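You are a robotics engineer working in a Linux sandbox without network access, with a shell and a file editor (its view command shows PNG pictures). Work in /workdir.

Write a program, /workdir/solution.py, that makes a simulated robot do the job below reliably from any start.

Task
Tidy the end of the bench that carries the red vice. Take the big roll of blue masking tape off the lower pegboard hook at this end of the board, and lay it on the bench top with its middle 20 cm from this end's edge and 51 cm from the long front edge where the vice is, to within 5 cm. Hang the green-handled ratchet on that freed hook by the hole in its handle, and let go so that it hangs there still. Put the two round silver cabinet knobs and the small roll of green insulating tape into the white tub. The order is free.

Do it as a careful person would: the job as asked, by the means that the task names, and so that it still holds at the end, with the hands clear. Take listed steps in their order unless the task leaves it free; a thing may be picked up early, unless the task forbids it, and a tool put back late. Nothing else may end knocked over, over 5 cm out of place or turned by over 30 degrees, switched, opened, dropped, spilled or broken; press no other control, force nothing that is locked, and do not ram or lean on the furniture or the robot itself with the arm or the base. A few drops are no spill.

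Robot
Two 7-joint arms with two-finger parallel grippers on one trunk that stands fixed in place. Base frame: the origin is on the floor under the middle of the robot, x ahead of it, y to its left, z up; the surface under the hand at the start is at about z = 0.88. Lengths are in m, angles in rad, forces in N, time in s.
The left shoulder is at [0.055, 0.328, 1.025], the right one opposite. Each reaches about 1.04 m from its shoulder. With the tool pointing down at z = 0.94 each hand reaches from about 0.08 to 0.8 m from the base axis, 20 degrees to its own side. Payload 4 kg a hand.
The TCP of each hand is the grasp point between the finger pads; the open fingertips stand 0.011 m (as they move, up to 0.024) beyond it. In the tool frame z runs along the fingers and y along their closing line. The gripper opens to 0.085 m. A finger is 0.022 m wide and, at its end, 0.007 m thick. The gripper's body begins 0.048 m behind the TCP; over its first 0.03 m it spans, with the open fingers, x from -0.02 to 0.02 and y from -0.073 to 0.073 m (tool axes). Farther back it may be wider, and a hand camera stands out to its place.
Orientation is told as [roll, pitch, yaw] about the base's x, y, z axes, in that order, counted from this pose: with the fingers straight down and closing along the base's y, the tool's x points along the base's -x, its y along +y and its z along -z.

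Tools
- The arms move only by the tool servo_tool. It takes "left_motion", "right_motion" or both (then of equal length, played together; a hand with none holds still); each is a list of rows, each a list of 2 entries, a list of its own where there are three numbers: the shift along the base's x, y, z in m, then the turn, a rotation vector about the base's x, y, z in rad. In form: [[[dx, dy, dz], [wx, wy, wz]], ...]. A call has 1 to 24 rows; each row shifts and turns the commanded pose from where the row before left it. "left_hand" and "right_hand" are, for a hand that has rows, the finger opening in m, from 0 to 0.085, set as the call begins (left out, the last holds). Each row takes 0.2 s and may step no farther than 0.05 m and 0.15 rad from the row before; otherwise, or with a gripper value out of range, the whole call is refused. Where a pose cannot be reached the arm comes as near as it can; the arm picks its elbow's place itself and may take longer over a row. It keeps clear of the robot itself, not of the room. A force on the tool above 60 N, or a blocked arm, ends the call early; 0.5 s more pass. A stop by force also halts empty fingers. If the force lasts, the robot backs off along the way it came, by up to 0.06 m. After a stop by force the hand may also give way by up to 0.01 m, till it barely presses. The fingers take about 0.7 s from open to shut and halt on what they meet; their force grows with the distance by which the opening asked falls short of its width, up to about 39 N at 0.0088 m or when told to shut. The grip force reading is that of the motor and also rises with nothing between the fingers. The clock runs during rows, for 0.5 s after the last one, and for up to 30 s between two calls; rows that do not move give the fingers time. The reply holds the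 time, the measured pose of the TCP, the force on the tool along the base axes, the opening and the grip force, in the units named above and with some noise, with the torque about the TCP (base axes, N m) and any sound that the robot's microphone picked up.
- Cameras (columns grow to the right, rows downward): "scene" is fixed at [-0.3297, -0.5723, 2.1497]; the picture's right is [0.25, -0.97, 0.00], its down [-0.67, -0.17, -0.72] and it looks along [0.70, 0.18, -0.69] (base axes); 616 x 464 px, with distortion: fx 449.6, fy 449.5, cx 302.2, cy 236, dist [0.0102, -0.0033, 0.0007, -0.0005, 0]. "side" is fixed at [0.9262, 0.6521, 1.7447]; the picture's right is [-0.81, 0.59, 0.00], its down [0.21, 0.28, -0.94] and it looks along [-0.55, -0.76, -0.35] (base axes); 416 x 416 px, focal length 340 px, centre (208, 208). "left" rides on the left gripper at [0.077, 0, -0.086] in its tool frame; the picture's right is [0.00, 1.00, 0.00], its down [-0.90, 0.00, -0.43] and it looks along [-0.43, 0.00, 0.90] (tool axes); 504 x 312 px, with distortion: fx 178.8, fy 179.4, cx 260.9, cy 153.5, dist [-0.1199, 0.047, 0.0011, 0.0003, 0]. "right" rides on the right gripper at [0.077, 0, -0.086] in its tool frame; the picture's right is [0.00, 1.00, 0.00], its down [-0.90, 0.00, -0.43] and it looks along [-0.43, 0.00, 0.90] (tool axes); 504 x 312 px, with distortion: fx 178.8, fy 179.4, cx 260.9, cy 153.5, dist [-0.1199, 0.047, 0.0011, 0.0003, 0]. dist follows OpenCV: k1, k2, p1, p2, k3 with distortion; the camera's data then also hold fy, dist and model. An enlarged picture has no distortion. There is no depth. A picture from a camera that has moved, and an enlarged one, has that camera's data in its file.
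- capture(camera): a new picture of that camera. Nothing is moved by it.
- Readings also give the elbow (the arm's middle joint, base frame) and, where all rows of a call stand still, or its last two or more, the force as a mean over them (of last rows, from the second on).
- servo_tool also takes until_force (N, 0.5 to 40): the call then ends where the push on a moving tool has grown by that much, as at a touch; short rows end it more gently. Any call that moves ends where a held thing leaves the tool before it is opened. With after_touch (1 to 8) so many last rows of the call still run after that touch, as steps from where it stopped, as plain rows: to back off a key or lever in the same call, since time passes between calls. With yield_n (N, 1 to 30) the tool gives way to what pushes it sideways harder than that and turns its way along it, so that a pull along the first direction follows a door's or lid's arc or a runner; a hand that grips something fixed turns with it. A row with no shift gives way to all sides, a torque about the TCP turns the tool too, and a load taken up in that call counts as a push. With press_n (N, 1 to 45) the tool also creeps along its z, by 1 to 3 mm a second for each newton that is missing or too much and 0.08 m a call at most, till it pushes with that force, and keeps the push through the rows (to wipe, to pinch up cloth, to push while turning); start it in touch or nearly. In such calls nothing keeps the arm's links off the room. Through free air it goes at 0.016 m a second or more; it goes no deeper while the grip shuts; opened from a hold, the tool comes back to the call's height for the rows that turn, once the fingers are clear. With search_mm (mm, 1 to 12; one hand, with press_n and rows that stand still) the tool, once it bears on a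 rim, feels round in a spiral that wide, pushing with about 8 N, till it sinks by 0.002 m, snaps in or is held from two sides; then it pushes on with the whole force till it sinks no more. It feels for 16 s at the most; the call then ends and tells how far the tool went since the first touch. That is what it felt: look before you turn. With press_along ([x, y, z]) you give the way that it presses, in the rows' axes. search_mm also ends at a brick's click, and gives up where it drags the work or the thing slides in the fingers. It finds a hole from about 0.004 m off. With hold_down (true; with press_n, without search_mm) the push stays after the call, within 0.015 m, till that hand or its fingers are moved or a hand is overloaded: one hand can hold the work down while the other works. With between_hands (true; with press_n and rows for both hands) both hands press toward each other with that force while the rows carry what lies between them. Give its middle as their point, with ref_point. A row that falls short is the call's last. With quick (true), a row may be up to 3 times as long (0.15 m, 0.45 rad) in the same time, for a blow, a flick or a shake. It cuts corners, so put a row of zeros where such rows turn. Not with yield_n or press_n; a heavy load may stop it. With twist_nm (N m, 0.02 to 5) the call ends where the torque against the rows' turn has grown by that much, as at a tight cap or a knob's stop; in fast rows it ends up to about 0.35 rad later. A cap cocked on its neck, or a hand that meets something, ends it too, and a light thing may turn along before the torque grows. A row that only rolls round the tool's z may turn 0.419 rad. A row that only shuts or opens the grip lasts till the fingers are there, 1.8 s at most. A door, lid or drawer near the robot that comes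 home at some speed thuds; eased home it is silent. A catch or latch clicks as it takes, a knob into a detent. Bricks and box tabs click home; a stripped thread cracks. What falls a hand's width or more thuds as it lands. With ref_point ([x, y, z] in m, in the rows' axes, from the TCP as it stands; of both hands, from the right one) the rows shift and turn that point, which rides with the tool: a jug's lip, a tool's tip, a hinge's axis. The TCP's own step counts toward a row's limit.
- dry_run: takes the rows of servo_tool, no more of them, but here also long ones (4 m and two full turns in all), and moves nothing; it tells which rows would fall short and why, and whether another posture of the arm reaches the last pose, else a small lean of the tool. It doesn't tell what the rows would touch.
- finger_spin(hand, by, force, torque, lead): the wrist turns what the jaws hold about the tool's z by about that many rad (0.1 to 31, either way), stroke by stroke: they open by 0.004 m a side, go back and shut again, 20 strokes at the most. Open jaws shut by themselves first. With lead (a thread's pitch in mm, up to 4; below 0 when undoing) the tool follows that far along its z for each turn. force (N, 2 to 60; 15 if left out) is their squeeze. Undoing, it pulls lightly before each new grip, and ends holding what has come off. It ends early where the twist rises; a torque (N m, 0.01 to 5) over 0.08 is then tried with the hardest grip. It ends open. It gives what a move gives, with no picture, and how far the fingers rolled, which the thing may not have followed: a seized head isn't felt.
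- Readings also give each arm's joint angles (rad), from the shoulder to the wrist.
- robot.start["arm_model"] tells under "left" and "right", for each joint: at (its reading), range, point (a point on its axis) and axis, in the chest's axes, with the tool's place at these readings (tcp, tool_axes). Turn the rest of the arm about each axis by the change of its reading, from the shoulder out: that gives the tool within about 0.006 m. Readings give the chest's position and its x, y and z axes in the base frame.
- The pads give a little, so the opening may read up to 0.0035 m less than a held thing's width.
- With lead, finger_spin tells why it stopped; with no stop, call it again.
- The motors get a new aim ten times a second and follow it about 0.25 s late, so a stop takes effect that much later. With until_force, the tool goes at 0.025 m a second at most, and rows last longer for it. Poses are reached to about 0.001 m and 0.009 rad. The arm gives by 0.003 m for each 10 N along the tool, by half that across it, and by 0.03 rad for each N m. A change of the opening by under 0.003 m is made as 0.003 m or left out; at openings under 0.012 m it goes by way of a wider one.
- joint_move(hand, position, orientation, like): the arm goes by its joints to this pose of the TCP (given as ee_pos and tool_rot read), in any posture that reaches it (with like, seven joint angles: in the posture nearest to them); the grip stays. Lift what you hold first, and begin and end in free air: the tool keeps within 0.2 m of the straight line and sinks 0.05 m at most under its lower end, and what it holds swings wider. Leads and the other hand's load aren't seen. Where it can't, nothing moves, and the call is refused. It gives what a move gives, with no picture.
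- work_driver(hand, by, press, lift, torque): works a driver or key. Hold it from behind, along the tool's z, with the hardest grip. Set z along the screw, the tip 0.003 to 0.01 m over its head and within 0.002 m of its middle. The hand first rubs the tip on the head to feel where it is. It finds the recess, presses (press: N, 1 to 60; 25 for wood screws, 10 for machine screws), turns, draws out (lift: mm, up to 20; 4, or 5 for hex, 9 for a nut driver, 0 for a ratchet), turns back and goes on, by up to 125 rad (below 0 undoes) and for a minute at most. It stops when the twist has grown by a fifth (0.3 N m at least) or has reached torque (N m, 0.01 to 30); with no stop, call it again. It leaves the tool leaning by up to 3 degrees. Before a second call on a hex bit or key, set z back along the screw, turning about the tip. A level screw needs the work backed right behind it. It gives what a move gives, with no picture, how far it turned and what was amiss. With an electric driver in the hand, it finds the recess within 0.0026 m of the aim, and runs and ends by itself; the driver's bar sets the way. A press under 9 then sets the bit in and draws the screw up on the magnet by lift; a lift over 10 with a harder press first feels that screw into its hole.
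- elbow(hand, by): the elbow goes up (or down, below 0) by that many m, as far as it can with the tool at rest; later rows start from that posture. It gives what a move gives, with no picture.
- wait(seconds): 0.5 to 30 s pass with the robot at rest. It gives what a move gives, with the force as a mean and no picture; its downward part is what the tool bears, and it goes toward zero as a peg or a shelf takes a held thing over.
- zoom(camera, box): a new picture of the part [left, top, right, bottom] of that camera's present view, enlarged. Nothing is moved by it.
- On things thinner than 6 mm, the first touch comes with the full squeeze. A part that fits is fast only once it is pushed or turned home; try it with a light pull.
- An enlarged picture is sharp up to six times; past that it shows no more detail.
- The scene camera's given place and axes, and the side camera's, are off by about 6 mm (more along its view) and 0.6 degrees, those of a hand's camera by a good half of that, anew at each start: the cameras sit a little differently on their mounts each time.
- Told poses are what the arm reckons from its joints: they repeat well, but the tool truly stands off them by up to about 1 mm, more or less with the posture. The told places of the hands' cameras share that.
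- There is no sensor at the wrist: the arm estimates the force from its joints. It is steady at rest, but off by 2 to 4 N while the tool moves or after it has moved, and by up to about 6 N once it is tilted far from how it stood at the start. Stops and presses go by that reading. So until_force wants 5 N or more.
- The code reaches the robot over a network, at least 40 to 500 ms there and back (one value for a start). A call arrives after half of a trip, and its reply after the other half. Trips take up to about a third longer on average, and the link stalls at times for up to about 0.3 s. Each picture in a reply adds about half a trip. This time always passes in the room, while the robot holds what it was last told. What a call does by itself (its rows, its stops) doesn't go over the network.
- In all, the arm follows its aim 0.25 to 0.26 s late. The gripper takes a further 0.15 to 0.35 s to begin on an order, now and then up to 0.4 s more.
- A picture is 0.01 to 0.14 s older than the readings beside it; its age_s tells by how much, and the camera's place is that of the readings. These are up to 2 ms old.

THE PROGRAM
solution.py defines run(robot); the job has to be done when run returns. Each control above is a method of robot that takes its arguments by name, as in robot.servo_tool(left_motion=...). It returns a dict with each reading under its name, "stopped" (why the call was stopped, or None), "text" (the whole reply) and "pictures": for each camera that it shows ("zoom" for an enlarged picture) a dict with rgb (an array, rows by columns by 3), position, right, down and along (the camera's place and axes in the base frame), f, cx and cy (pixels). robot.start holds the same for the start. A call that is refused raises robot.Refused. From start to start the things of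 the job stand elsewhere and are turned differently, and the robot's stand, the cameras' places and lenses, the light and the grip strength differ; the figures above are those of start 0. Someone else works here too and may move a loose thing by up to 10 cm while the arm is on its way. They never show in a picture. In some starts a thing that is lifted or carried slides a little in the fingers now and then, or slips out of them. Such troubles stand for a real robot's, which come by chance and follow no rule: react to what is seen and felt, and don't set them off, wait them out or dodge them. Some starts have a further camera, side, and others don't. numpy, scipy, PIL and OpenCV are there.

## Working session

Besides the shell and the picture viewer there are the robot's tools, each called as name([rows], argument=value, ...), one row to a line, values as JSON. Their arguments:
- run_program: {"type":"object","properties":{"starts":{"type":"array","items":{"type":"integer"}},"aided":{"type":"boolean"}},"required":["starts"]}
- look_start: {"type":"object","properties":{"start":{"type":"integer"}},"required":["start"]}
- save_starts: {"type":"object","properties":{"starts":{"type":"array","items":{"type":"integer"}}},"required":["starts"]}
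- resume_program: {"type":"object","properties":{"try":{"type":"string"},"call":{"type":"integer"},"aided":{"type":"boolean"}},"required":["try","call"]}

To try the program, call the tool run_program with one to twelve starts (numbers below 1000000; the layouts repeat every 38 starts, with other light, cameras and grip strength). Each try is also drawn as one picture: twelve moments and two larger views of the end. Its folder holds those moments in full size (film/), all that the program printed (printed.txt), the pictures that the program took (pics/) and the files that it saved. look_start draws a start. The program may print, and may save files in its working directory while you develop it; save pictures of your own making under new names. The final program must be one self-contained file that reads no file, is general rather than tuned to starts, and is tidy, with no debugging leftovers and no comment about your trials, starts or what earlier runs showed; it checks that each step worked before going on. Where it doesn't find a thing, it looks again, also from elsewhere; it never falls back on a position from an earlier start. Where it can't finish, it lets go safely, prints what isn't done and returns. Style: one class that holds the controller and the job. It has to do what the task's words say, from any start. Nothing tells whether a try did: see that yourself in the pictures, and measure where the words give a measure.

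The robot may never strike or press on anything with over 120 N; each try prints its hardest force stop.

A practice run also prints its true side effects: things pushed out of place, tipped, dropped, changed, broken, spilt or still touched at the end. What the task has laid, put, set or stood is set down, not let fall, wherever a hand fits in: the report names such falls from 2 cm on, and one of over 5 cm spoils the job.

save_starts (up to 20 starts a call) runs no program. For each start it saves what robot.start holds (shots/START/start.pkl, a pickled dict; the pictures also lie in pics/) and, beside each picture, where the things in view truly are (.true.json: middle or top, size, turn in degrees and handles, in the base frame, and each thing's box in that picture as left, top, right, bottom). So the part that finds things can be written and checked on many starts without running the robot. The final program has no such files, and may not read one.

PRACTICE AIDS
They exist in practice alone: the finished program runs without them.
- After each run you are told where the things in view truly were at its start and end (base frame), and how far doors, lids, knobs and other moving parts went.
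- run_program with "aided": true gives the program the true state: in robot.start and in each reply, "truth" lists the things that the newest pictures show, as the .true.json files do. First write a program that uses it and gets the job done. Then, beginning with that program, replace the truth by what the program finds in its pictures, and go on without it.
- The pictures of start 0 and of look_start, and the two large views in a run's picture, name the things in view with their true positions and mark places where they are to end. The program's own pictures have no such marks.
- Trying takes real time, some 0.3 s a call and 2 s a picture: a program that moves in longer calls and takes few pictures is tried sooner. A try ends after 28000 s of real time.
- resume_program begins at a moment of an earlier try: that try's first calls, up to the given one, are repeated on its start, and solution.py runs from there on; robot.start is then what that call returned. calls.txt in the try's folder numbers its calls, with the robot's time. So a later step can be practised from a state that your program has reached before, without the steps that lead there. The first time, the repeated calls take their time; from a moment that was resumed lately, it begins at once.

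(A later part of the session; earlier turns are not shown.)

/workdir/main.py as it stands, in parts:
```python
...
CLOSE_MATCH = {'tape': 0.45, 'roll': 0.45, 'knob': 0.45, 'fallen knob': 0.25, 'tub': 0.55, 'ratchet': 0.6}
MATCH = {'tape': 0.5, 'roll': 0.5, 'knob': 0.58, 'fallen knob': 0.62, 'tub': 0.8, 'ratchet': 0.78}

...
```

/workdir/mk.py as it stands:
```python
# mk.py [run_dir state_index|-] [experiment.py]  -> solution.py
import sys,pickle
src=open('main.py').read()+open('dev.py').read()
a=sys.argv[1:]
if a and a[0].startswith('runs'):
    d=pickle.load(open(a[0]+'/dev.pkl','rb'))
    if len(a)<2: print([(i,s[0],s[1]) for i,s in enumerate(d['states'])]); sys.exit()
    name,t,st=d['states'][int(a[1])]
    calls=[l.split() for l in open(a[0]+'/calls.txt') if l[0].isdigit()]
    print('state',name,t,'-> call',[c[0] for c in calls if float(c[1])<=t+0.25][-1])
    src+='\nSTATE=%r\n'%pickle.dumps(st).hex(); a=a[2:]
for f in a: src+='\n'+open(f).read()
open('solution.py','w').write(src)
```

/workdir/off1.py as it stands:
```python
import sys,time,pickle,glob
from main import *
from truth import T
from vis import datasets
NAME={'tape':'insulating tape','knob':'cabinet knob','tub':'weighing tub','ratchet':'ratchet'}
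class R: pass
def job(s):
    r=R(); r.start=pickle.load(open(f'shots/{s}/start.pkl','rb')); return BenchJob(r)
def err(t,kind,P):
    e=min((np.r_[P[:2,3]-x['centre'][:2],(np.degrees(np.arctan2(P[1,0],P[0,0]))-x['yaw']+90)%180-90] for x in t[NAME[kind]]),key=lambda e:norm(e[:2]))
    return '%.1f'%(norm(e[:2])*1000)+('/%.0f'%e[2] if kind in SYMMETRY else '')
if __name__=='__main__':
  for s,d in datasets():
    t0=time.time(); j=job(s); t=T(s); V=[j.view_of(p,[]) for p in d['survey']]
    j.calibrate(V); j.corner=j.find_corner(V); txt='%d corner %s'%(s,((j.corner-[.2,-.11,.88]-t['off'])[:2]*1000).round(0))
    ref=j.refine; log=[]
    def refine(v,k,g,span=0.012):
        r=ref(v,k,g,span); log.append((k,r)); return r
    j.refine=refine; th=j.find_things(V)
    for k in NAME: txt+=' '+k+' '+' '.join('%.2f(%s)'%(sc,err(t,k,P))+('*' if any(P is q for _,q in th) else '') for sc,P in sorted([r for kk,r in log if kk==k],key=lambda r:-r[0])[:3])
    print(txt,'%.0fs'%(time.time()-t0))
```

```bash
cd /workdir && sed -n 820,1202p main.py; cat dev.py
```

```text
                for _, later, spot in best for height in RELEASE_HEIGHTS]

    def bench_places(self, angles):
        """Poses all over the part of the bench that lies between the vice and the pegboard."""
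        return [pose(self.corner + (x, y, 0), angle * UP) for x in np.arange(0.06, 0.46, 0.035)
                for y in np.arange(-0.58, -0.22, 0.035) for angle in angles]

    def destinations(self, kind):
        """(pose, cost) of the places where a thing of this kind may be set down."""
        if kind == 'ratchet':
            options = [(place, 0.3 * abs(place[0, 0]) + abs(place[0, 3] - 0.5))
                       for place in self.bench_places(np.pi / 2 + np.array((-0.3, 0, 0.3)))]
            obstacles = self.obstacles(*self.places(kind)) + [(pose(self.corner + ROLL_GOAL), *SOLIDS['roll'])]
            plans = self.rank(options, HANGING_HOLD, OPENINGS[kind][0], kind, obstacles, 60)
            if not plans:
                raise RuntimeError('there is no room to lay the ratchet ready')
            return [(place, cost) for cost, place, _ in plans]
        if kind == 'roll':
            spots = [(pose(self.corner + ROLL_GOAL + (x, y, 0)), 25 * np.hypot(x, y))
                     for x, y in itertools.product((-0.024, -0.012, 0, 0.012, 0.024), repeat=2)]
        else:
            spots = self.tub_places(kind)
        return [(place, cost) for spot, cost in spots for place in self.turned(spot)]

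    def plan_put(self, kind, hold, options, source=None, inside=False):
        return self.rank(options, hold, OPENINGS[kind][3], kind, self.obstacles(source, inside))

    def plan_pick(self, kind, place, hold):
        """The ways to take a thing. Where it lies on another thing, only the hand needs room."""
        options = [(stance, 0) for stance in ([place] if kind in SYMMETRY else self.turned(place))]
        obstacles = self.obstacles(place)
        free = gaps(place[None], skin(SOLIDS[kind], 0.004), obstacles).min() > -0.003
        return self.rank(options, hold, OPENINGS[kind][0], kind if free else None, obstacles)

    # ---------------------------------------------------------------- handling

    def spot(self, kind, place):
        """Looks at a thing from where the hand is; gives its pose, or None if it is not there."""
        view = self.look(place[:3, 3] + 0.015 * UP, 3 if RADIUS[kind] < 0.05 else 2)
        there, beside = self.match([view], kind, place, 0.001, 0.001)[0], self.refine([view], kind, place, 0.03)
        score, seen = beside if beside[0] > there[0] + 0.15 else there
        return seen if score > CLOSE_MATCH[kind] else None

    def confirm(self, kind, place):
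        """The exact pose of a thing that should still lie at this place."""
        seen = self.spot(kind, place)
        if seen is None or norm((seen - place)[:3, 3]) > 0.006 or norm(turn_between(place, seen)) > 0.06:
            raise RuntimeError(f'the {kind} is not where it was seen before')
        return seen

    def grasp(self, kind, hold, gate, target):
        """Moves in through the gate with open fingers and shuts them on the thing."""
        opening, least, most, _ = OPENINGS[kind]
        outside = self.aim
        if self.move(gate, target, touch=8) and norm((self.aim - target)[:3, 3]) > 0.003:
            trouble = f'the fingers touched something on their way to the {kind}'
        elif not least < self.set_fingers(0) < most:
            trouble = f'the fingers did not shut on the {kind}'
        else:
            self.held = (sort_of(kind), hold)
            return
        self.failed.append(target)
        self.set_fingers(opening)
        self.back_out(gate, outside)
        raise RuntimeError(trouble)

    def back_out(self, gate, outside):
        """Goes back outside, through the gate if the hand has passed it."""
        passed = norm((self.aim - outside)[:3, 3]) > norm((gate - outside)[:3, 3])
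        self.move(*[gate] * int(passed), outside, step=0.02)

    def pick(self, kind, place, hold, stance, way_out):
        self.travel(pose(way_out[1]) @ stance @ hold, OPENINGS[kind][0])
        target = self.confirm(kind, stance) @ hold
        gate, outside = (pose(shift) @ target for shift in way_out)
        self.grasp(kind, hold, gate, target)
        self.things = [thing for thing in self.things if thing[1] is not place]
        self.back_out(gate, outside)

    def fetch(self, kind):
        """Takes a thing from the bench with the hold that leaves most room there and where it is to go.

        Tells whether that hold suits both places; if none does, it is the one that suits the first."""
        self.set_aside()
        place, holds, options = self.the(kind), self.holds(kind), self.destinations(kind)
        found_as = next(other for other, at in self.things if at is place)
        picks = [self.plan_pick(found_as, place, hold) for hold in holds]
        puts = [self.plan_put(kind, hold, options, place, kind in FOOTPRINTS) for hold in holds]
        here, there = (np.array([plans[0][0] if plans else np.inf for plans in both]) for both in (picks, puts))
        if np.isinf(here.min() + there.min()):
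            raise RuntimeError(f'there is no room to move the {kind}')
        direct = (here + there).min() < here.min() + there.min() + 0.8
        best = np.argmin(here + there if direct else here)
        self.pick(found_as, place, holds[best], *picks[best][0][1:])
        return direct

    def put(self, place, way_out, inside=False):
        """Sets the held thing down, on the bench or inside the tub, and notes where it then lies."""
        kind, hold = self.held
        target, floor = place @ hold, BENCH + TUB_FLOOR * inside
        gate, outside = (pose(shift) @ target for shift in way_out)
        self.travel(outside)
        if inside:
            self.confirm('tub', self.the('tub'))
        self.move(gate, target, pose(-0.004 * UP * (place[2, 3] < floor + 0.001)) @ target, touch=6)
        if (self.tool() @ inv(hold))[2, 3] - floor > 0.017:
            self.failed.append(target)
            self.back_out(gate, outside)
            raise RuntimeError(f'something is in the way of the {kind}')
        self.held = None
        self.set_fingers(max(OPENINGS[kind][3], self.reading['right_opening'] + 0.005))
        self.back_out(gate, outside)
        if inside:
            before = self.stowed(kind)
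            self.search_tub()
            if self.stowed(kind) > before:
                return
        elif (seen := self.spot(kind, place)) is not None:
            self.things.append((kind, seen))
            return
        raise RuntimeError(f'the {kind} is not seen where it was set down')

    def set_aside(self):
        """Lays what the hand holds, if anything, on a free part of the bench."""
        if self.held:
            places = np.array(self.bench_places(np.arange(8) * np.pi / 4))
            keep_off = self.obstacles() + [(pose(self.corner + ROLL_GOAL), *SOLIDS['roll'])]
            room = gaps(places, skin(SOLIDS[self.held[0]], 0.02), keep_off).min(1)
            plans = self.plan_put(*self.held, zip(places, ramp(room, 0.08, 0) + abs(places[:, 0, 3] - 0.42)))
            if not plans:
                raise RuntimeError(f'there is no room to set the {self.held[0]} down')
            self.put(*plans[0][1:])

    def deliver(self, kind):
        """Takes a thing to where it belongs, into the tub or on the bench, or else to where it can be taken anew."""
        if self.holding(kind) or self.fetch(kind):
            plans = self.plan_put(*self.held, self.destinations(kind), inside=kind in FOOTPRINTS)
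            if plans:
                self.put(*plans[0][1:], kind in FOOTPRINTS)
        self.set_aside()

    # ---------------------------------------------------------------- the job

    def draw_tub(self):
        """Draws the tub a few centimetres out from under the furniture, with shut fingers inside its wall."""
        self.set_aside()
        tub, side = self.the('tub'), self.open_side()
        options, obstacles = [(place, 0) for place in self.turned(side)], self.obstacles(inside=True)
        plans = [(cost, place @ hold, way_out) for hold in self.holds('knob')
                 for cost, place, way_out in self.rank(options, hold, 0, None, obstacles)]
        if not plans:
            raise RuntimeError('there is no room to draw the tub out')
        _, target, way_out = min(plans, key=lambda plan: plan[0])
        gate, outside = (pose(shift) @ target for shift in way_out)
        self.travel(outside, 0)
        self.confirm('tub', tub)
        self.tub_drawn = True
        self.move(gate, target, pose(0.045 * side[:3, 0]) @ target, step=0.02, touch=8)
        drawn = pose(max(0, (self.aim - target)[:3, 3] @ side[:3, 0] - 0.01) * side[:3, 0])
        self.back_out(drawn @ gate, drawn @ outside)
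        tub[:] = drawn @ tub
        self.search_tub()

    def find_roll(self):
        """The pose of the roll on its hook."""
        middle, views = self.corner + ROLL_AREA, []
        for offset in ((-0.06, 0.2, 0.01), (-0.02, 0.2, -0.06), (-0.1, 0.2, -0.06)):
            self.travel(tool_pose(middle + offset, TO_BOARD + 0.2, 1.67), OPENINGS['roll'][0])
            views.append(self.look(middle, 3))
        fits = [self.match(views, 'roll', pose(middle + (0, depth, 0), (-np.pi / 2, 0, 0)), 0.025, 0.001)[0]
                for depth in np.arange(-0.04, -0.01, 0.002)]
        score, place = max(fits, key=lambda fit: fit[0])
        if score < MATCH['roll']:
            raise RuntimeError('the roll is not found on its hook')
        return place

    def unhook_roll(self):
        """Takes the roll by its near wall, and lifts it along the hook and over its upturned tips."""
        place = self.find_roll()
        grip = tool_pose(place[:3, 3] + (-0.047, 0.0295, -0.0055), TO_BOARD, np.radians(110))
        outside = pose((0, 0.06, 0)) @ grip
        self.travel(outside)
        self.grasp('roll', inv(place) @ grip, pose((0, 0.03, 0)) @ grip, grip)
        self.roll_down = True
        lifts = (0, 0.004, 0.0075), (-0.002, 0.032, 0.0125), (-0.004, 0.042, 0.0365), (-0.004, 0.117, 0.0385)
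        if self.move(*(pose(lift) @ grip for lift in lifts), touch=20):
            self.move(grip, touch=20)
            self.held = None
            self.set_fingers(OPENINGS['roll'][0])
            self.move(outside)
            raise RuntimeError('the roll caught on its hook')

    def roll_laid(self):
        return any(norm(place[:3, 3] - self.corner - ROLL_GOAL) < 0.04 for place in self.places('roll'))

    def lay_roll(self):
        if not self.holding('roll') and not self.places('roll'):
            self.set_aside()
            self.unwind()
            self.unhook_roll()
        self.deliver('roll')

    def hanging_pick(self):
        """The plan to take the ratchet for hanging, if it lies right for that and clear of the roll's place."""
        place = self.the('ratchet')
        goal = apply(inv(place), [self.corner + ROLL_GOAL + 0.01 * UP])
        clear = self.roll_laid() or min(distance(goal, solid)[0] for solid in SOLIDS['ratchet']) > 0.085
        plans = self.plan_pick('ratchet', place, HANGING_HOLD) if clear and place[1, 0] > 0.85 else []
        return plans[0][1:] if plans and plans[0][0] < 0.9 else None

    def ratchet_ready(self):
        if self.places('ratchet') and not self.holding('roll'):
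            return self.hanging_pick() is not None
        return not self.holding('ratchet')

    def over_tip(self, tip, height, slope, swing, offset=(0, 0)):
        """The tool's pose that has the middle of the ratchet's hole this high over the prong's tip.

        The hole's axis rises by slope, and crosses the prong's halfway along the part that is in the hole.
        The ratchet is swung about the prong toward the robot."""
        below = np.clip((height + 0.008) / 2, 0, 0.008)
        crossing = tip @ pose((0, height - below, 0), (0, swing, 0)) @ pose(turn=(slope - PRONG_SLOPE, 0, 0))
        crossing = crossing[:, [2, 0, 1, 3]] * (-1, -1, 1, 1)
        return crossing @ pose((*offset, below)) @ inv(HOLE) @ self.held[1]

    def stance(self, tip):
        """The slope and swing at which the arm reaches over the prong with the hole best in line with it."""
        stances = sorted(itertools.product(np.radians((62, 60, 58, 56)), np.radians(range(0, 45, 5))),
                         key=lambda stance: stance[1] - 6 * stance[0])
        return next((s for s in stances if reachable(self.over_tip(tip, 0.022, *s), -0.004)), stances[-1])

    def find_prong(self):
        """The frame of the near prong's tip, seen over the held ratchet from three places."""
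        area, views = pose(self.corner + PRONG_AREA, (PRONG_SLOPE, 0, 0)), []
        stand = self.over_tip(area, 0.01, np.radians(60), self.stance(area)[1]) @ pose((-0.05, 0, -0.055))
        while not reachable(pose((0.05, 0, 0)) @ stand):
            stand = pose((-0.01, 0, 0)) @ stand
        for shift in ((0.05, 0, 0), (-0.05, 0, 0), (0, 0, 0.01)):
            self.travel(pose(shift) @ stand)
            views.append(self.look(area[:3, 3] - 0.008 * UP, 6))
        strength, prongs = self.trace(views, area, PRONG_STROKES, (0.007, 0.007, 0.012))
        if strength < 1.3:
            raise RuntimeError("the hook's prongs are not found")
        return prongs @ pose((-PRONG_GAP / 2, 0, 0))

    def find_hole(self):
        """Notes how the ratchet sits in the fingers; gives how far its hole is from where it was."""
        hole = self.tool() @ inv(self.held[1]) @ HOLE
        view = self.look(hole[:3, 3] + 0.005 * hole[:3, 2], 6)
        strength, seen = self.trace([view], hole @ pose(turn=np.pi / 2 * UP), HANDLE_STROKES, (0.006, 0.016, 0.012))
        if strength < 1.5:
            raise RuntimeError("the ratchet's handle is not where it should be in the hand")
        pinch = (self.tool() @ pose((0, 0, 0.016)))[:3, 3]
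        swivel = np.cross(unit(hole[:3, 3] - pinch), unit(seen[:3, 3] - pinch))
        seen[:3, :3] = pose(turn=swivel)[:3, :3] @ hole[:3, :3]
        self.held = ('ratchet', HOLE @ inv(seen) @ self.tool())
        return seen[:3, 3] - hole[:3, 3]

    def settle(self, target):
        """Moves to the target and takes out what the arm lacks at the ratchet's hole."""
        self.move(target, step=0.01)
        hole = inv(self.held[1]) @ HOLE
        self.move(pose((target @ hole - self.tool() @ hole)[:3, 3]) @ self.aim)
        return self.aim @ inv(target)

    def thread(self):
        """Lowers the ratchet's hole over the near prong's tip and down to its bend."""
        tip = self.tip = self.find_prong()
        for offset in AIMS:
            self.find_hole()
            slope, swing = self.stance(tip)
            self.move(backed(self.over_tip(tip, 0.022, slope, swing), 0.04))
            self.move(self.over_tip(tip, 0.02, slope, swing, offset), step=0.02)
            self.find_hole()
            lack = self.settle(self.over_tip(tip, 0.013, slope, swing, offset))
            self.move(lack @ self.over_tip(tip, 0.002, slope, swing, offset), step=0.003)
            hold = self.held[1]
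            if self.find_hole() @ tip[:3, 1] < 0.003:
                self.held = ('ratchet', hold)
                self.move(lack @ self.over_tip(tip, -0.009, slope, swing, offset), step=0.003)
                if (play := self.caught()) is not None:
                    self.move(*(play @ lack @ self.over_tip(tip, *stage, swing, offset) for stage in
                                ((-0.009, slope), (-0.012, np.radians(53)), (-BEND, HANGING_SLOPE))),
                              step=0.003, touch=8)
                    return
            self.move(self.over_tip(tip, 0.022, slope, swing), step=0.01)
        raise RuntimeError('the hole does not go over the prong')

    def caught(self):
        """Draws the ratchet away a little. If the prong holds it back, gives the shift that centres the hole on it."""
        start, away = self.aim, (self.tool() @ inv(self.held[1]))[:3, 0]
        if self.move(pose(0.009 * away) @ start, step=0.0015, touch=6):
            return pose(max(0, (self.aim - start)[:3, 3] @ away - 0.0013) * away)
        self.move(start)
        return None

    def check_hanging(self):
        """Waits until two looks from one place show the ratchet at rest on the prong."""
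        hole = self.tip @ pose((0, -BEND, 0), (HANGING_SLOPE - PRONG_SLOPE - np.pi / 2, 0, 0))
        place = hole @ pose(turn=np.pi / 2 * UP) @ inv(HOLE)
        for offset in ((-0.05, 0.25, -0.04), (-0.13, 0.24, -0.04)):
            self.travel(tool_pose(self.tip[:3, 3] + offset, TO_BOARD - 2.5 * offset[0], np.pi / 2))
            last = None
            for _ in range(4):
                self.robot.wait(seconds=2)
                view = self.look(place[:3, 3], 2)
                score, seen = self.match([view], 'ratchet', place, 0.06, 0.002, np.arange(-0.3, 0.8, 0.04))[0]
                if score < CLOSE_MATCH['ratchet'] or norm((seen @ HOLE - hole)[:3, 3]) > 0.02:
                    break
                if last is not None and norm((seen - last)[:3, 3]) < 0.003:
                    self.hung = seen
                    return
                last = seen
        raise RuntimeError('the ratchet is not seen hanging still')

    def hang_ratchet(self):
        self.set_aside()
        if not self.places('roll'):
            raise RuntimeError('the hook is not free')
        if self.places('ratchet') or self.tip is None:
            plan = self.hanging_pick()
            if not plan:
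                raise RuntimeError('the ratchet does not lie right to be taken for hanging')
            self.unwind()
            self.pick('ratchet', self.the('ratchet'), HANGING_HOLD, *plan)
            try:
                self.thread()
            except RuntimeError as trouble:
                if self.held:
                    self.move(*(pose((0, y, 0.028)) @ self.aim for y in (0.012, 0.08)), touch=20)
                if self.held or self.tip is None:
                    raise
                print(f'Trouble: {trouble}.')
            self.held = None
            self.set_fingers(0.036)
            self.move(self.aim @ pose((0.012, 0, -0.06)), self.aim @ pose((0.03, 0, -0.1)), step=0.015)
        self.check_hanging()

    def attempt(self, step):
        """Runs a step; tells what it gives, or True if it went wrong."""
        try:
            return step()
        except (RuntimeError, self.robot.Refused) as trouble:
            print(f'Trouble: {trouble}.')
            return True

    def work(self):
        """Works on the first open goal until a fresh survey shows none, surveying anew after any trouble."""
        goals = {
            'drawing the tub clear of the grinder': (lambda: self.open_side() is None, self.draw_tub),
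            'putting the green tape into the tub': (lambda: self.stowed('tape'), lambda: self.deliver('tape')),
            'putting both knobs into the tub': (lambda: self.stowed('knob') == 2, lambda: self.deliver('knob')),
            'laying the ratchet ready': (self.ratchet_ready, lambda: self.deliver('ratchet')),
            'laying the blue roll at its place': (self.roll_laid, self.lay_roll),
            'hanging the ratchet on the hook': (lambda: self.hung is not None, self.hang_ratchet)}
        tries = Counter()

        def open_goals():
            return [name for name, (done, _) in goals.items() if not done()]

        def one_round():
            self.unwind()
            self.survey()
            acted = False
            while names := [name for name in open_goals() if tries[name] < TRIES]:
                name = min(names, key=lambda name: tries[name] // 3)
                tries[name] += 1
                acted = True
                goals[name][1]()
            return acted

        for _ in range(ROUNDS):
            if not self.attempt(one_round):
                break
        for step in (self.set_aside, self.unwind):
            for _ in range(TRIES):
                if not self.attempt(step):
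                    break
        print('Not done: ' + '; '.join(open_goals()) + '.' if open_goals() else 'The job is done.')


def run(robot):
    BenchJob(robot).work()


# ======================= dev only =======================
import pickle, time, traceback
LOG = []; STATE = None; EXPERIMENT = None
def log(*a):
    LOG.append(' '.join(str(x) for x in a))
def f3(p): return '(' + ' '.join('%.4f' % x for x in p) + ')'
def show(T):
    return f3(T[:3, 3]) + ' yaw %.1f' % np.degrees(np.arctan2(T[1, 0], T[0, 0]))
def showt(T):
    return f3(T[:3, 3]) + ' hlb ' + str(np.degrees(tool_angles(T)).round().tolist())
class Dev(BenchJob):
    def __init__(self, robot):
        if 'right' not in robot.start.get('pictures', {}):
            robot.start['pictures'] = robot.capture(camera='right')['pictures']
        super().__init__(robot); self.views = []; self.states = []
    def follow(self, poses, opening=None, touch=None):
        try: return super().follow(poses, opening, touch)
        finally:
            r = self.reading
            log('  mv t=%.1f' % r['clock'], showt(self.tool()), 'err', ((self.tool() - poses[-1])[:3, 3] * 1000).round(1), 'w', r['right_opening'], 'F', r['right_contact_force'], 'q', np.round(r['right_joint angles'], 1).tolist(), 'el %.2f' % r['right_elbow'][2], (r['stopped'] or '')[:90], r['text'][:300] if norm((self.tool() - poses[-1])[:3, 3]) > 0.012 and not r['stopped'] else '')
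    def look(self, target, zoom):
        v = super().look(target, zoom); v['tool'] = self.tool(); v['target'] = np.array(target); self.views.append(v); return v
    def spot(self, kind, place):
        ref = self.refine; out = []
        self.refine = lambda *a: (out.append(ref(*a)), out[-1])[1]
        try: return super().spot(kind, place)
        finally:
            del self.refine; log('SPOT', kind, 'view', len(self.views) - 1, 'score %.2f' % out[0][0], show(out[0][1]), 'shift', ((out[0][1] - place)[:2, 3] * 1000).round(1))
            self.views[-1]['spot'] = (kind, place)
    def survey(self, *a):
        super().survey(*a); log('SURVEY corner', f3(self.corner), *[k + show(p) for k, p in self.things], 'tub:', [k for k, _ in self.in_tub])
    def find_things(self, views, kinds):
        ref = self.refine; out = []
        self.refine = lambda v, k, *a: (out.append((k, ref(v, k, *a))), out[-1][1])[1]
        try: return super().find_things(views, kinds)
        finally:
            del self.refine; log('SCORES', *[k + str([round(float(r[0]), 2) for kk, r in sorted(out, key=lambda o: -o[1][0]) if kk == k][:3]) for k in kinds])
    def search_tub(self):
        ref = self.match; out = []
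        self.match = lambda v, k, *a, **kw: (out.append((k, ref(v, k, *a, **kw))), out[-1][1])[1]
        try: return super().search_tub()
        finally:
            del self.match; log('TUB view', len(self.views) - 1, show(self.the('tub')), *[k + str([round(float(x[0]), 2) for x in r]) for k, r in out[-3:]], [(k, (p[:2, 3] * 1000).round().tolist()) for k, p in self.in_tub])
    def find_roll(self):
        p = super().find_roll(); log('ROLL', f3(p[:3, 3] - self.corner)); return p
    def trace(self, views, frame, strokes, span):
        sc, F = BenchJob.trace(views, frame, strokes, span); log('TRACE', 'prong' if len(views) > 1 else 'cap', 'view', len(self.views) - 1, '%.2f' % sc, f3(F[:3, 3]), 'shift', ((F - frame)[:3, 3] * 1000).round(1)); return sc, F
    def caught(self):
        r = super().caught(); log('CAUGHT', r is not None, r is not None and (norm(r[:3, 3]) * 1000).round(1)); return r
    def check_hanging(self):
        ref = self.match
        def f(*a):
            r = ref(*a); log('HANG view', len(self.views) - 1, 'score %.2f' % r[0][0], 'hole', (((r[0][1] @ HOLE)[:3, 3] - self.tip[:3, 3]) * 1000).round(1), 'swing %.0f' % np.degrees(np.arcsin(-r[0][1][0, 0]))); return r
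        self.match = f
        try: return super().check_hanging()
        finally: del self.match
    def snap(self, name):
        st = {k: v for k, v in self.__dict__.items() if k not in ('robot', 'views', 'states', 'lens', 'reading') and not callable(v)}
        self.states.append((name, self.reading['clock'], pickle.loads(pickle.dumps(st)))); log('STEP', name, 't', self.reading['clock'])
for _n in ('draw_tub', 'deliver', 'unhook_roll', 'hang_ratchet', 'put', 'pick', 'thread'):
    def _w(n=_n):
        def f(self, *a):
            self.snap(n + ' ' + ' '.join(x for x in a if isinstance(x, str))); n == 'put' and a[2:] == (True,) and log('AIM', ((inv(self.the('tub')) @ a[0])[:3, 3] * 1000).round()); return getattr(BenchJob, n)(self, *a)
        return f
    setattr(Dev, _n, _w())
_print = print
def print(*a):
    _print(*a); log('PRINT', *a)
def finish(job):
    job.snap('end')
    open('log.txt', 'w').write('\n'.join(LOG) + '\n')
    pickle.dump({'views': job.views, 'states': job.states, 'mount': job.mount, 'cast': job.cast, 'corner': job.corner}, open('dev.pkl', 'wb'))
def run(robot):
    job = Dev(robot)
    if STATE: job.__dict__.update(pickle.loads(bytes.fromhex(STATE)))
    try: (EXPERIMENT or Dev.work)(job)
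    except Exception: print(traceback.format_exc()[-900:])
    finish(job)
```

```bash
cd /workdir && cat tipo.py | head -60; cat off2.py; cat sm.py
```

```text
import sys; from tipd import *; from off1 import job
def sets():
    for d,t,D in samples(): yield d,D,D['views'][t['a']:t['c']],t['truth'],[(D['views'][i],c) for i,c in t['close']]
    D=pickle.load(open('runs/054_start29/dev.pkl','rb'))
    yield '29',D,D['views'][250:274],[{'centre':[0.35,-0.556,0.892],'tilt':114}],[]
K='fallen knob'
for d,D,V,truth,close in sets():
    j=job(0); j.mount,j.cast,j.corner=D['mount'],D['cast'],D['corner']; j.find_things(V,COUNTS); j.things=[x for x in j.things if 'knob' not in x[0]]
    r=j.match(V,K,pose(j.corner+(0.33,-0.34,0)),(0.34,0.35),0.002,count=8)
    r=sorted([j.refine(V,K,P,0.006) for _,P in r if not any(j.overlap(K,P,*t) for t in j.things)],key=lambda f:-f[0])
    txt=d[-8:]
    for sc,P in r[:4]:
        k=min(truth,key=lambda k:norm(P[:2,3]-k['centre'][:2])); e=norm(P[:2,3]-k['centre'][:2])
        txt+=' | %.2f'%sc+(' %s e%.0f up%.2f'%('F' if k['tilt']>20 else 'U',e*1e3,j.refine(V,'knob',P,0.006)[0]) if e<0.02 else ' @%d,%d'%tuple((P[:2,3]-j.corner[:2])*100))
    for v,c in close:
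        if [k for k in truth if norm(c-k['centre'])<0.01][0]['tilt']>20:
            P0=pose((*c[:2],BENCH)); sc,P=j.refine([v],K,P0,0.03); txt+=' [close %.2f best %.2f e%.0f]'%(j.match([v],K,P0,0.001,0.001)[0][0],sc,norm(P[:2,3]-c[:2])*1e3)
    print(txt,flush=True)
import os
os.environ['OMP_NUM_THREADS']=os.environ['OPENBLAS_NUM_THREADS']='1'
from off1 import *
from multiprocessing import Pool
def world(s):
    j=job(s%38); t=T(s); j.corner=np.array([.2,-.11,.88])+t['off']
    j.things=[(k,pose((*x['centre'][:2],BENCH),np.radians(x['yaw'])*UP*(k in SYMMETRY))) for k in NAME for x in t[NAME[k]]]
    return j
def mingap(j,tool,pts,obs,out):
    g=np.min([gaps((pose(s)@tool)[None],pts,obs)[0] for s in (*np.linspace(0,out[0],11),*np.linspace(*out,11))],0); return '%.0f#%d%s'%(g.min()*1000,g.argmin(),'v' if out[1][2]>0.0999 and norm(out[1][:2])<1e-4 else 'L' if norm(out[0][:2])<1e-4 else '')
def sim(j,kinds=('tape','knob','knob','ratchet')):
    txt=[]
    def pick(kind,place,hold,st,out):
        txt.append('| %s l%d g%s'%(kind[0],np.degrees(tool_angles(st@hold)[1]),mingap(j,st@hold,body(OPENINGS[kind][0],(kind,hold),0.3),j.obstacles(place),out)))
        j.things=[x for x in j.things if x[1] is not place]; j.held=(kind,hold)
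    def put(dst,out,inside=False):
        tub=j.the('tub') if inside else None
        kind,hold=j.held; txt.append(mingap(j,dst@hold,body(OPENINGS[kind][3],j.held,0.3),j.obstacles(None,inside),out)); j.held=None
        if tub is None: j.things.append((kind,dst)); return
        spot=inv(tub)@dst; txt.append('(%d %d %d)'%tuple((spot[:3,3]*1000).round()-(0,0,3))); spot[2,3]=TUB_FLOOR; j.in_tub.append((kind,spot))
    j.pick=pick; j.put=put
    side=j.open_side(); txt.append('oh%.2f'%j.overhang(j.the('tub')).mean())
    if side is not None:
        tub=j.the('tub'); obs=j.obstacles(inside=True)
        c,t,out=min([(c,p@h,o) for h in j.holds('knob') for c,p,o in j.rank([(p,0) for p in j.turned(side)],h,0,None,obs)],key=lambda p:p[0])
        txt.append('DRAW %s l%d g%s'%(side[:2,0].round(1),np.degrees(tool_angles(t)[1]),mingap(j,t,body(0,None,0.3),obs,out)))
        tub[:]=pose(0.035*side[:3,0])@tub; txt.append('oh%.2f'%j.overhang(tub).mean())
    for kind in kinds:
        try:
            n=len(j.in_tub); j.deliver(kind)
            if (not j.ratchet_ready()) if kind=='ratchet' else len(j.in_tub)==n: txt.append('AGAIN'); j.deliver(kind)
        except RuntimeError as e: txt.append('| !!'+str(e))
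    if 'ratchet' in kinds: txt.append('' if j.ratchet_ready() else '!!notready')
    return ' '.join(txt)
def one(s):
    t0=time.time(); return '%d %s %.0fs'%(s,sim(world(s)),time.time()-t0)
if __name__=='__main__':
  with Pool(os.cpu_count()) as p:
    for r in p.imap(one,list(map(int,sys.argv[1:])) or range(38)): print(r,flush=True)
# sm.py run  -> per start: troubles with the step and last moves, last HANG and SURVEY
import sys,glob,re
for d in sorted(glob.glob(f'runs/{sys.argv[1]}_start*'),key=lambda d:int(d.split('start')[1])):
    if len(sys.argv)>2 and d.split('start')[1] not in sys.argv[2:]: continue
    L=open(d+'/log.txt').read().split('\n'); print('==',d.split('_')[1])
    step=mv=''
    for l in L:
        if l.startswith('STEP'): step=l
        if l.startswith('  mv'): mv=l
        if 'Trouble' in l or 'Not done' in l or 'Traceback' in l: print('  ',l[6:],'|',step[5:],'|',re.sub(r' err .* w ',' w ',mv.split(' F ')[0])[5:])
    h=[l for l in L if l.startswith('HANG')]; s=[l for l in L if l.startswith('SURVEY')]
    print('  ',h[-1][5:] if h else 'NO HANG','| caught',[l[7] for l in L if l.startswith('CAUGHT')],'|',re.sub(r' 0.8800| yaw \S+','',s[-1][7:]))
```

```bash
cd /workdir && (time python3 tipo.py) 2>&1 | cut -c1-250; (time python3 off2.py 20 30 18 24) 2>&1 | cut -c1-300
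```

```text
start100 | 0.83 U e2 up0.93 | 0.73 @-1,-24 | 0.72 F e2 up0.43 | 0.64 @-1,-14 [close 0.40 best 0.42 e4]
start104 | 0.96 F e1 up0.50 | 0.88 F e3 up0.43 | 0.70 @-1,-17 | 0.65 @-1,-15 [close 0.44 best 0.48 e7] [close 0.43 best 0.42 e1] [close 0.39 best 0.42 e13] [close 0.43 best 0.48 e3] [close 0.44 best 0.48 e8] [close 0.39 best 0.52 e11]
start109 | 1.09 U e1 up0.83 | 0.83 U e3 up0.80 | 0.67 @-1,-27 | 0.67 @-1,-12
start117 | 0.85 U e2 up0.80 | 0.57 U e7 up0.71
start122 | 0.85 U e4 up0.75 | 0.80 U e1 up0.82 | 0.70 @-1,-24 | 0.68 @-1,-6
start129 | 0.79 U e2 up0.69 | 0.73 U e1 up0.80 | 0.64 @38,-23
start133 | 1.05 U e1 up0.99 | 0.85 U e3 up0.79 | 0.69 @-1,-10 | 0.66 @-1,-31
start140 | 0.94 U e2 up0.85 | 0.69 U e4 up0.72 | 0.65 @-1,-11 | 0.61 @-1,-15
29 | 0.72 F e1 up0.45 | 0.66 @0,0 | 0.66 @-1,-6 | 0.66 @-1,-11

real	2m49.550s
user	2m49.027s
sys	0m1.725s
20 oh1.19 DRAW [-0.2  1. ] l-11 g6#21 oh0.36 | t l-11 g5#0 6#20v (25 15 0) | k l-11 g14#9 7#8v (-35 10 12) | k l-22 g40#12 2#20 (-5 -30 6) | r l0 g69#1v 36#9v  63s
30 oh0.11 | t l-11 g36#6 6#18 (25 -15 0) | k l-11 g10#9 4#18v (-15 25 12) | k l0 g3#0v 20#8v AGAIN | k l11 g28#8 0#21v (-40 10 12) | r l0 g115#1v 36#9v  71s
18 oh1.28 DRAW [0.1 1. ] l0 g10#18v oh0.21 | t l-11 g10#17 4#20 (20 15 0) | k l0 g32#1v 8#22v (-35 10 12) | k l0 g94#1v 5#13v (-25 -30 6) | r l0 g53#9v 36#9v  55s
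24 oh1.94 DRAW [-0.2  1. ] l-11 g6#21 oh0.52 | t l-20 g5#0 6#17 (-25 -15 0) | k l0 g10#0v 3#22v (0 30 6) | k l-11 g51#14 5#16v (40 15 12) | r l17 g16#9 34#9  58s

real	2m9.850s
user	3m41.121s
sys	0m24.165s
```

```bash
cd /workdir && sed -i "s/'fallen knob': 0.62, 'tub': 0.8/'fallen knob': 0.66, 'tub': 0.8/" main.py && grep -n "^MATCH" main.py && python3 mk.py && cp main.py main_v5.py && tail -3 solution.py
```

```text
112:MATCH = {'tape': 0.5, 'roll': 0.5, 'knob': 0.58, 'fallen knob': 0.66, 'tub': 0.8, 'ratchet': 0.78}
    try: (EXPERIMENT or Dev.work)(job)
    except Exception: print(traceback.format_exc()[-900:])
    finish(job)
```

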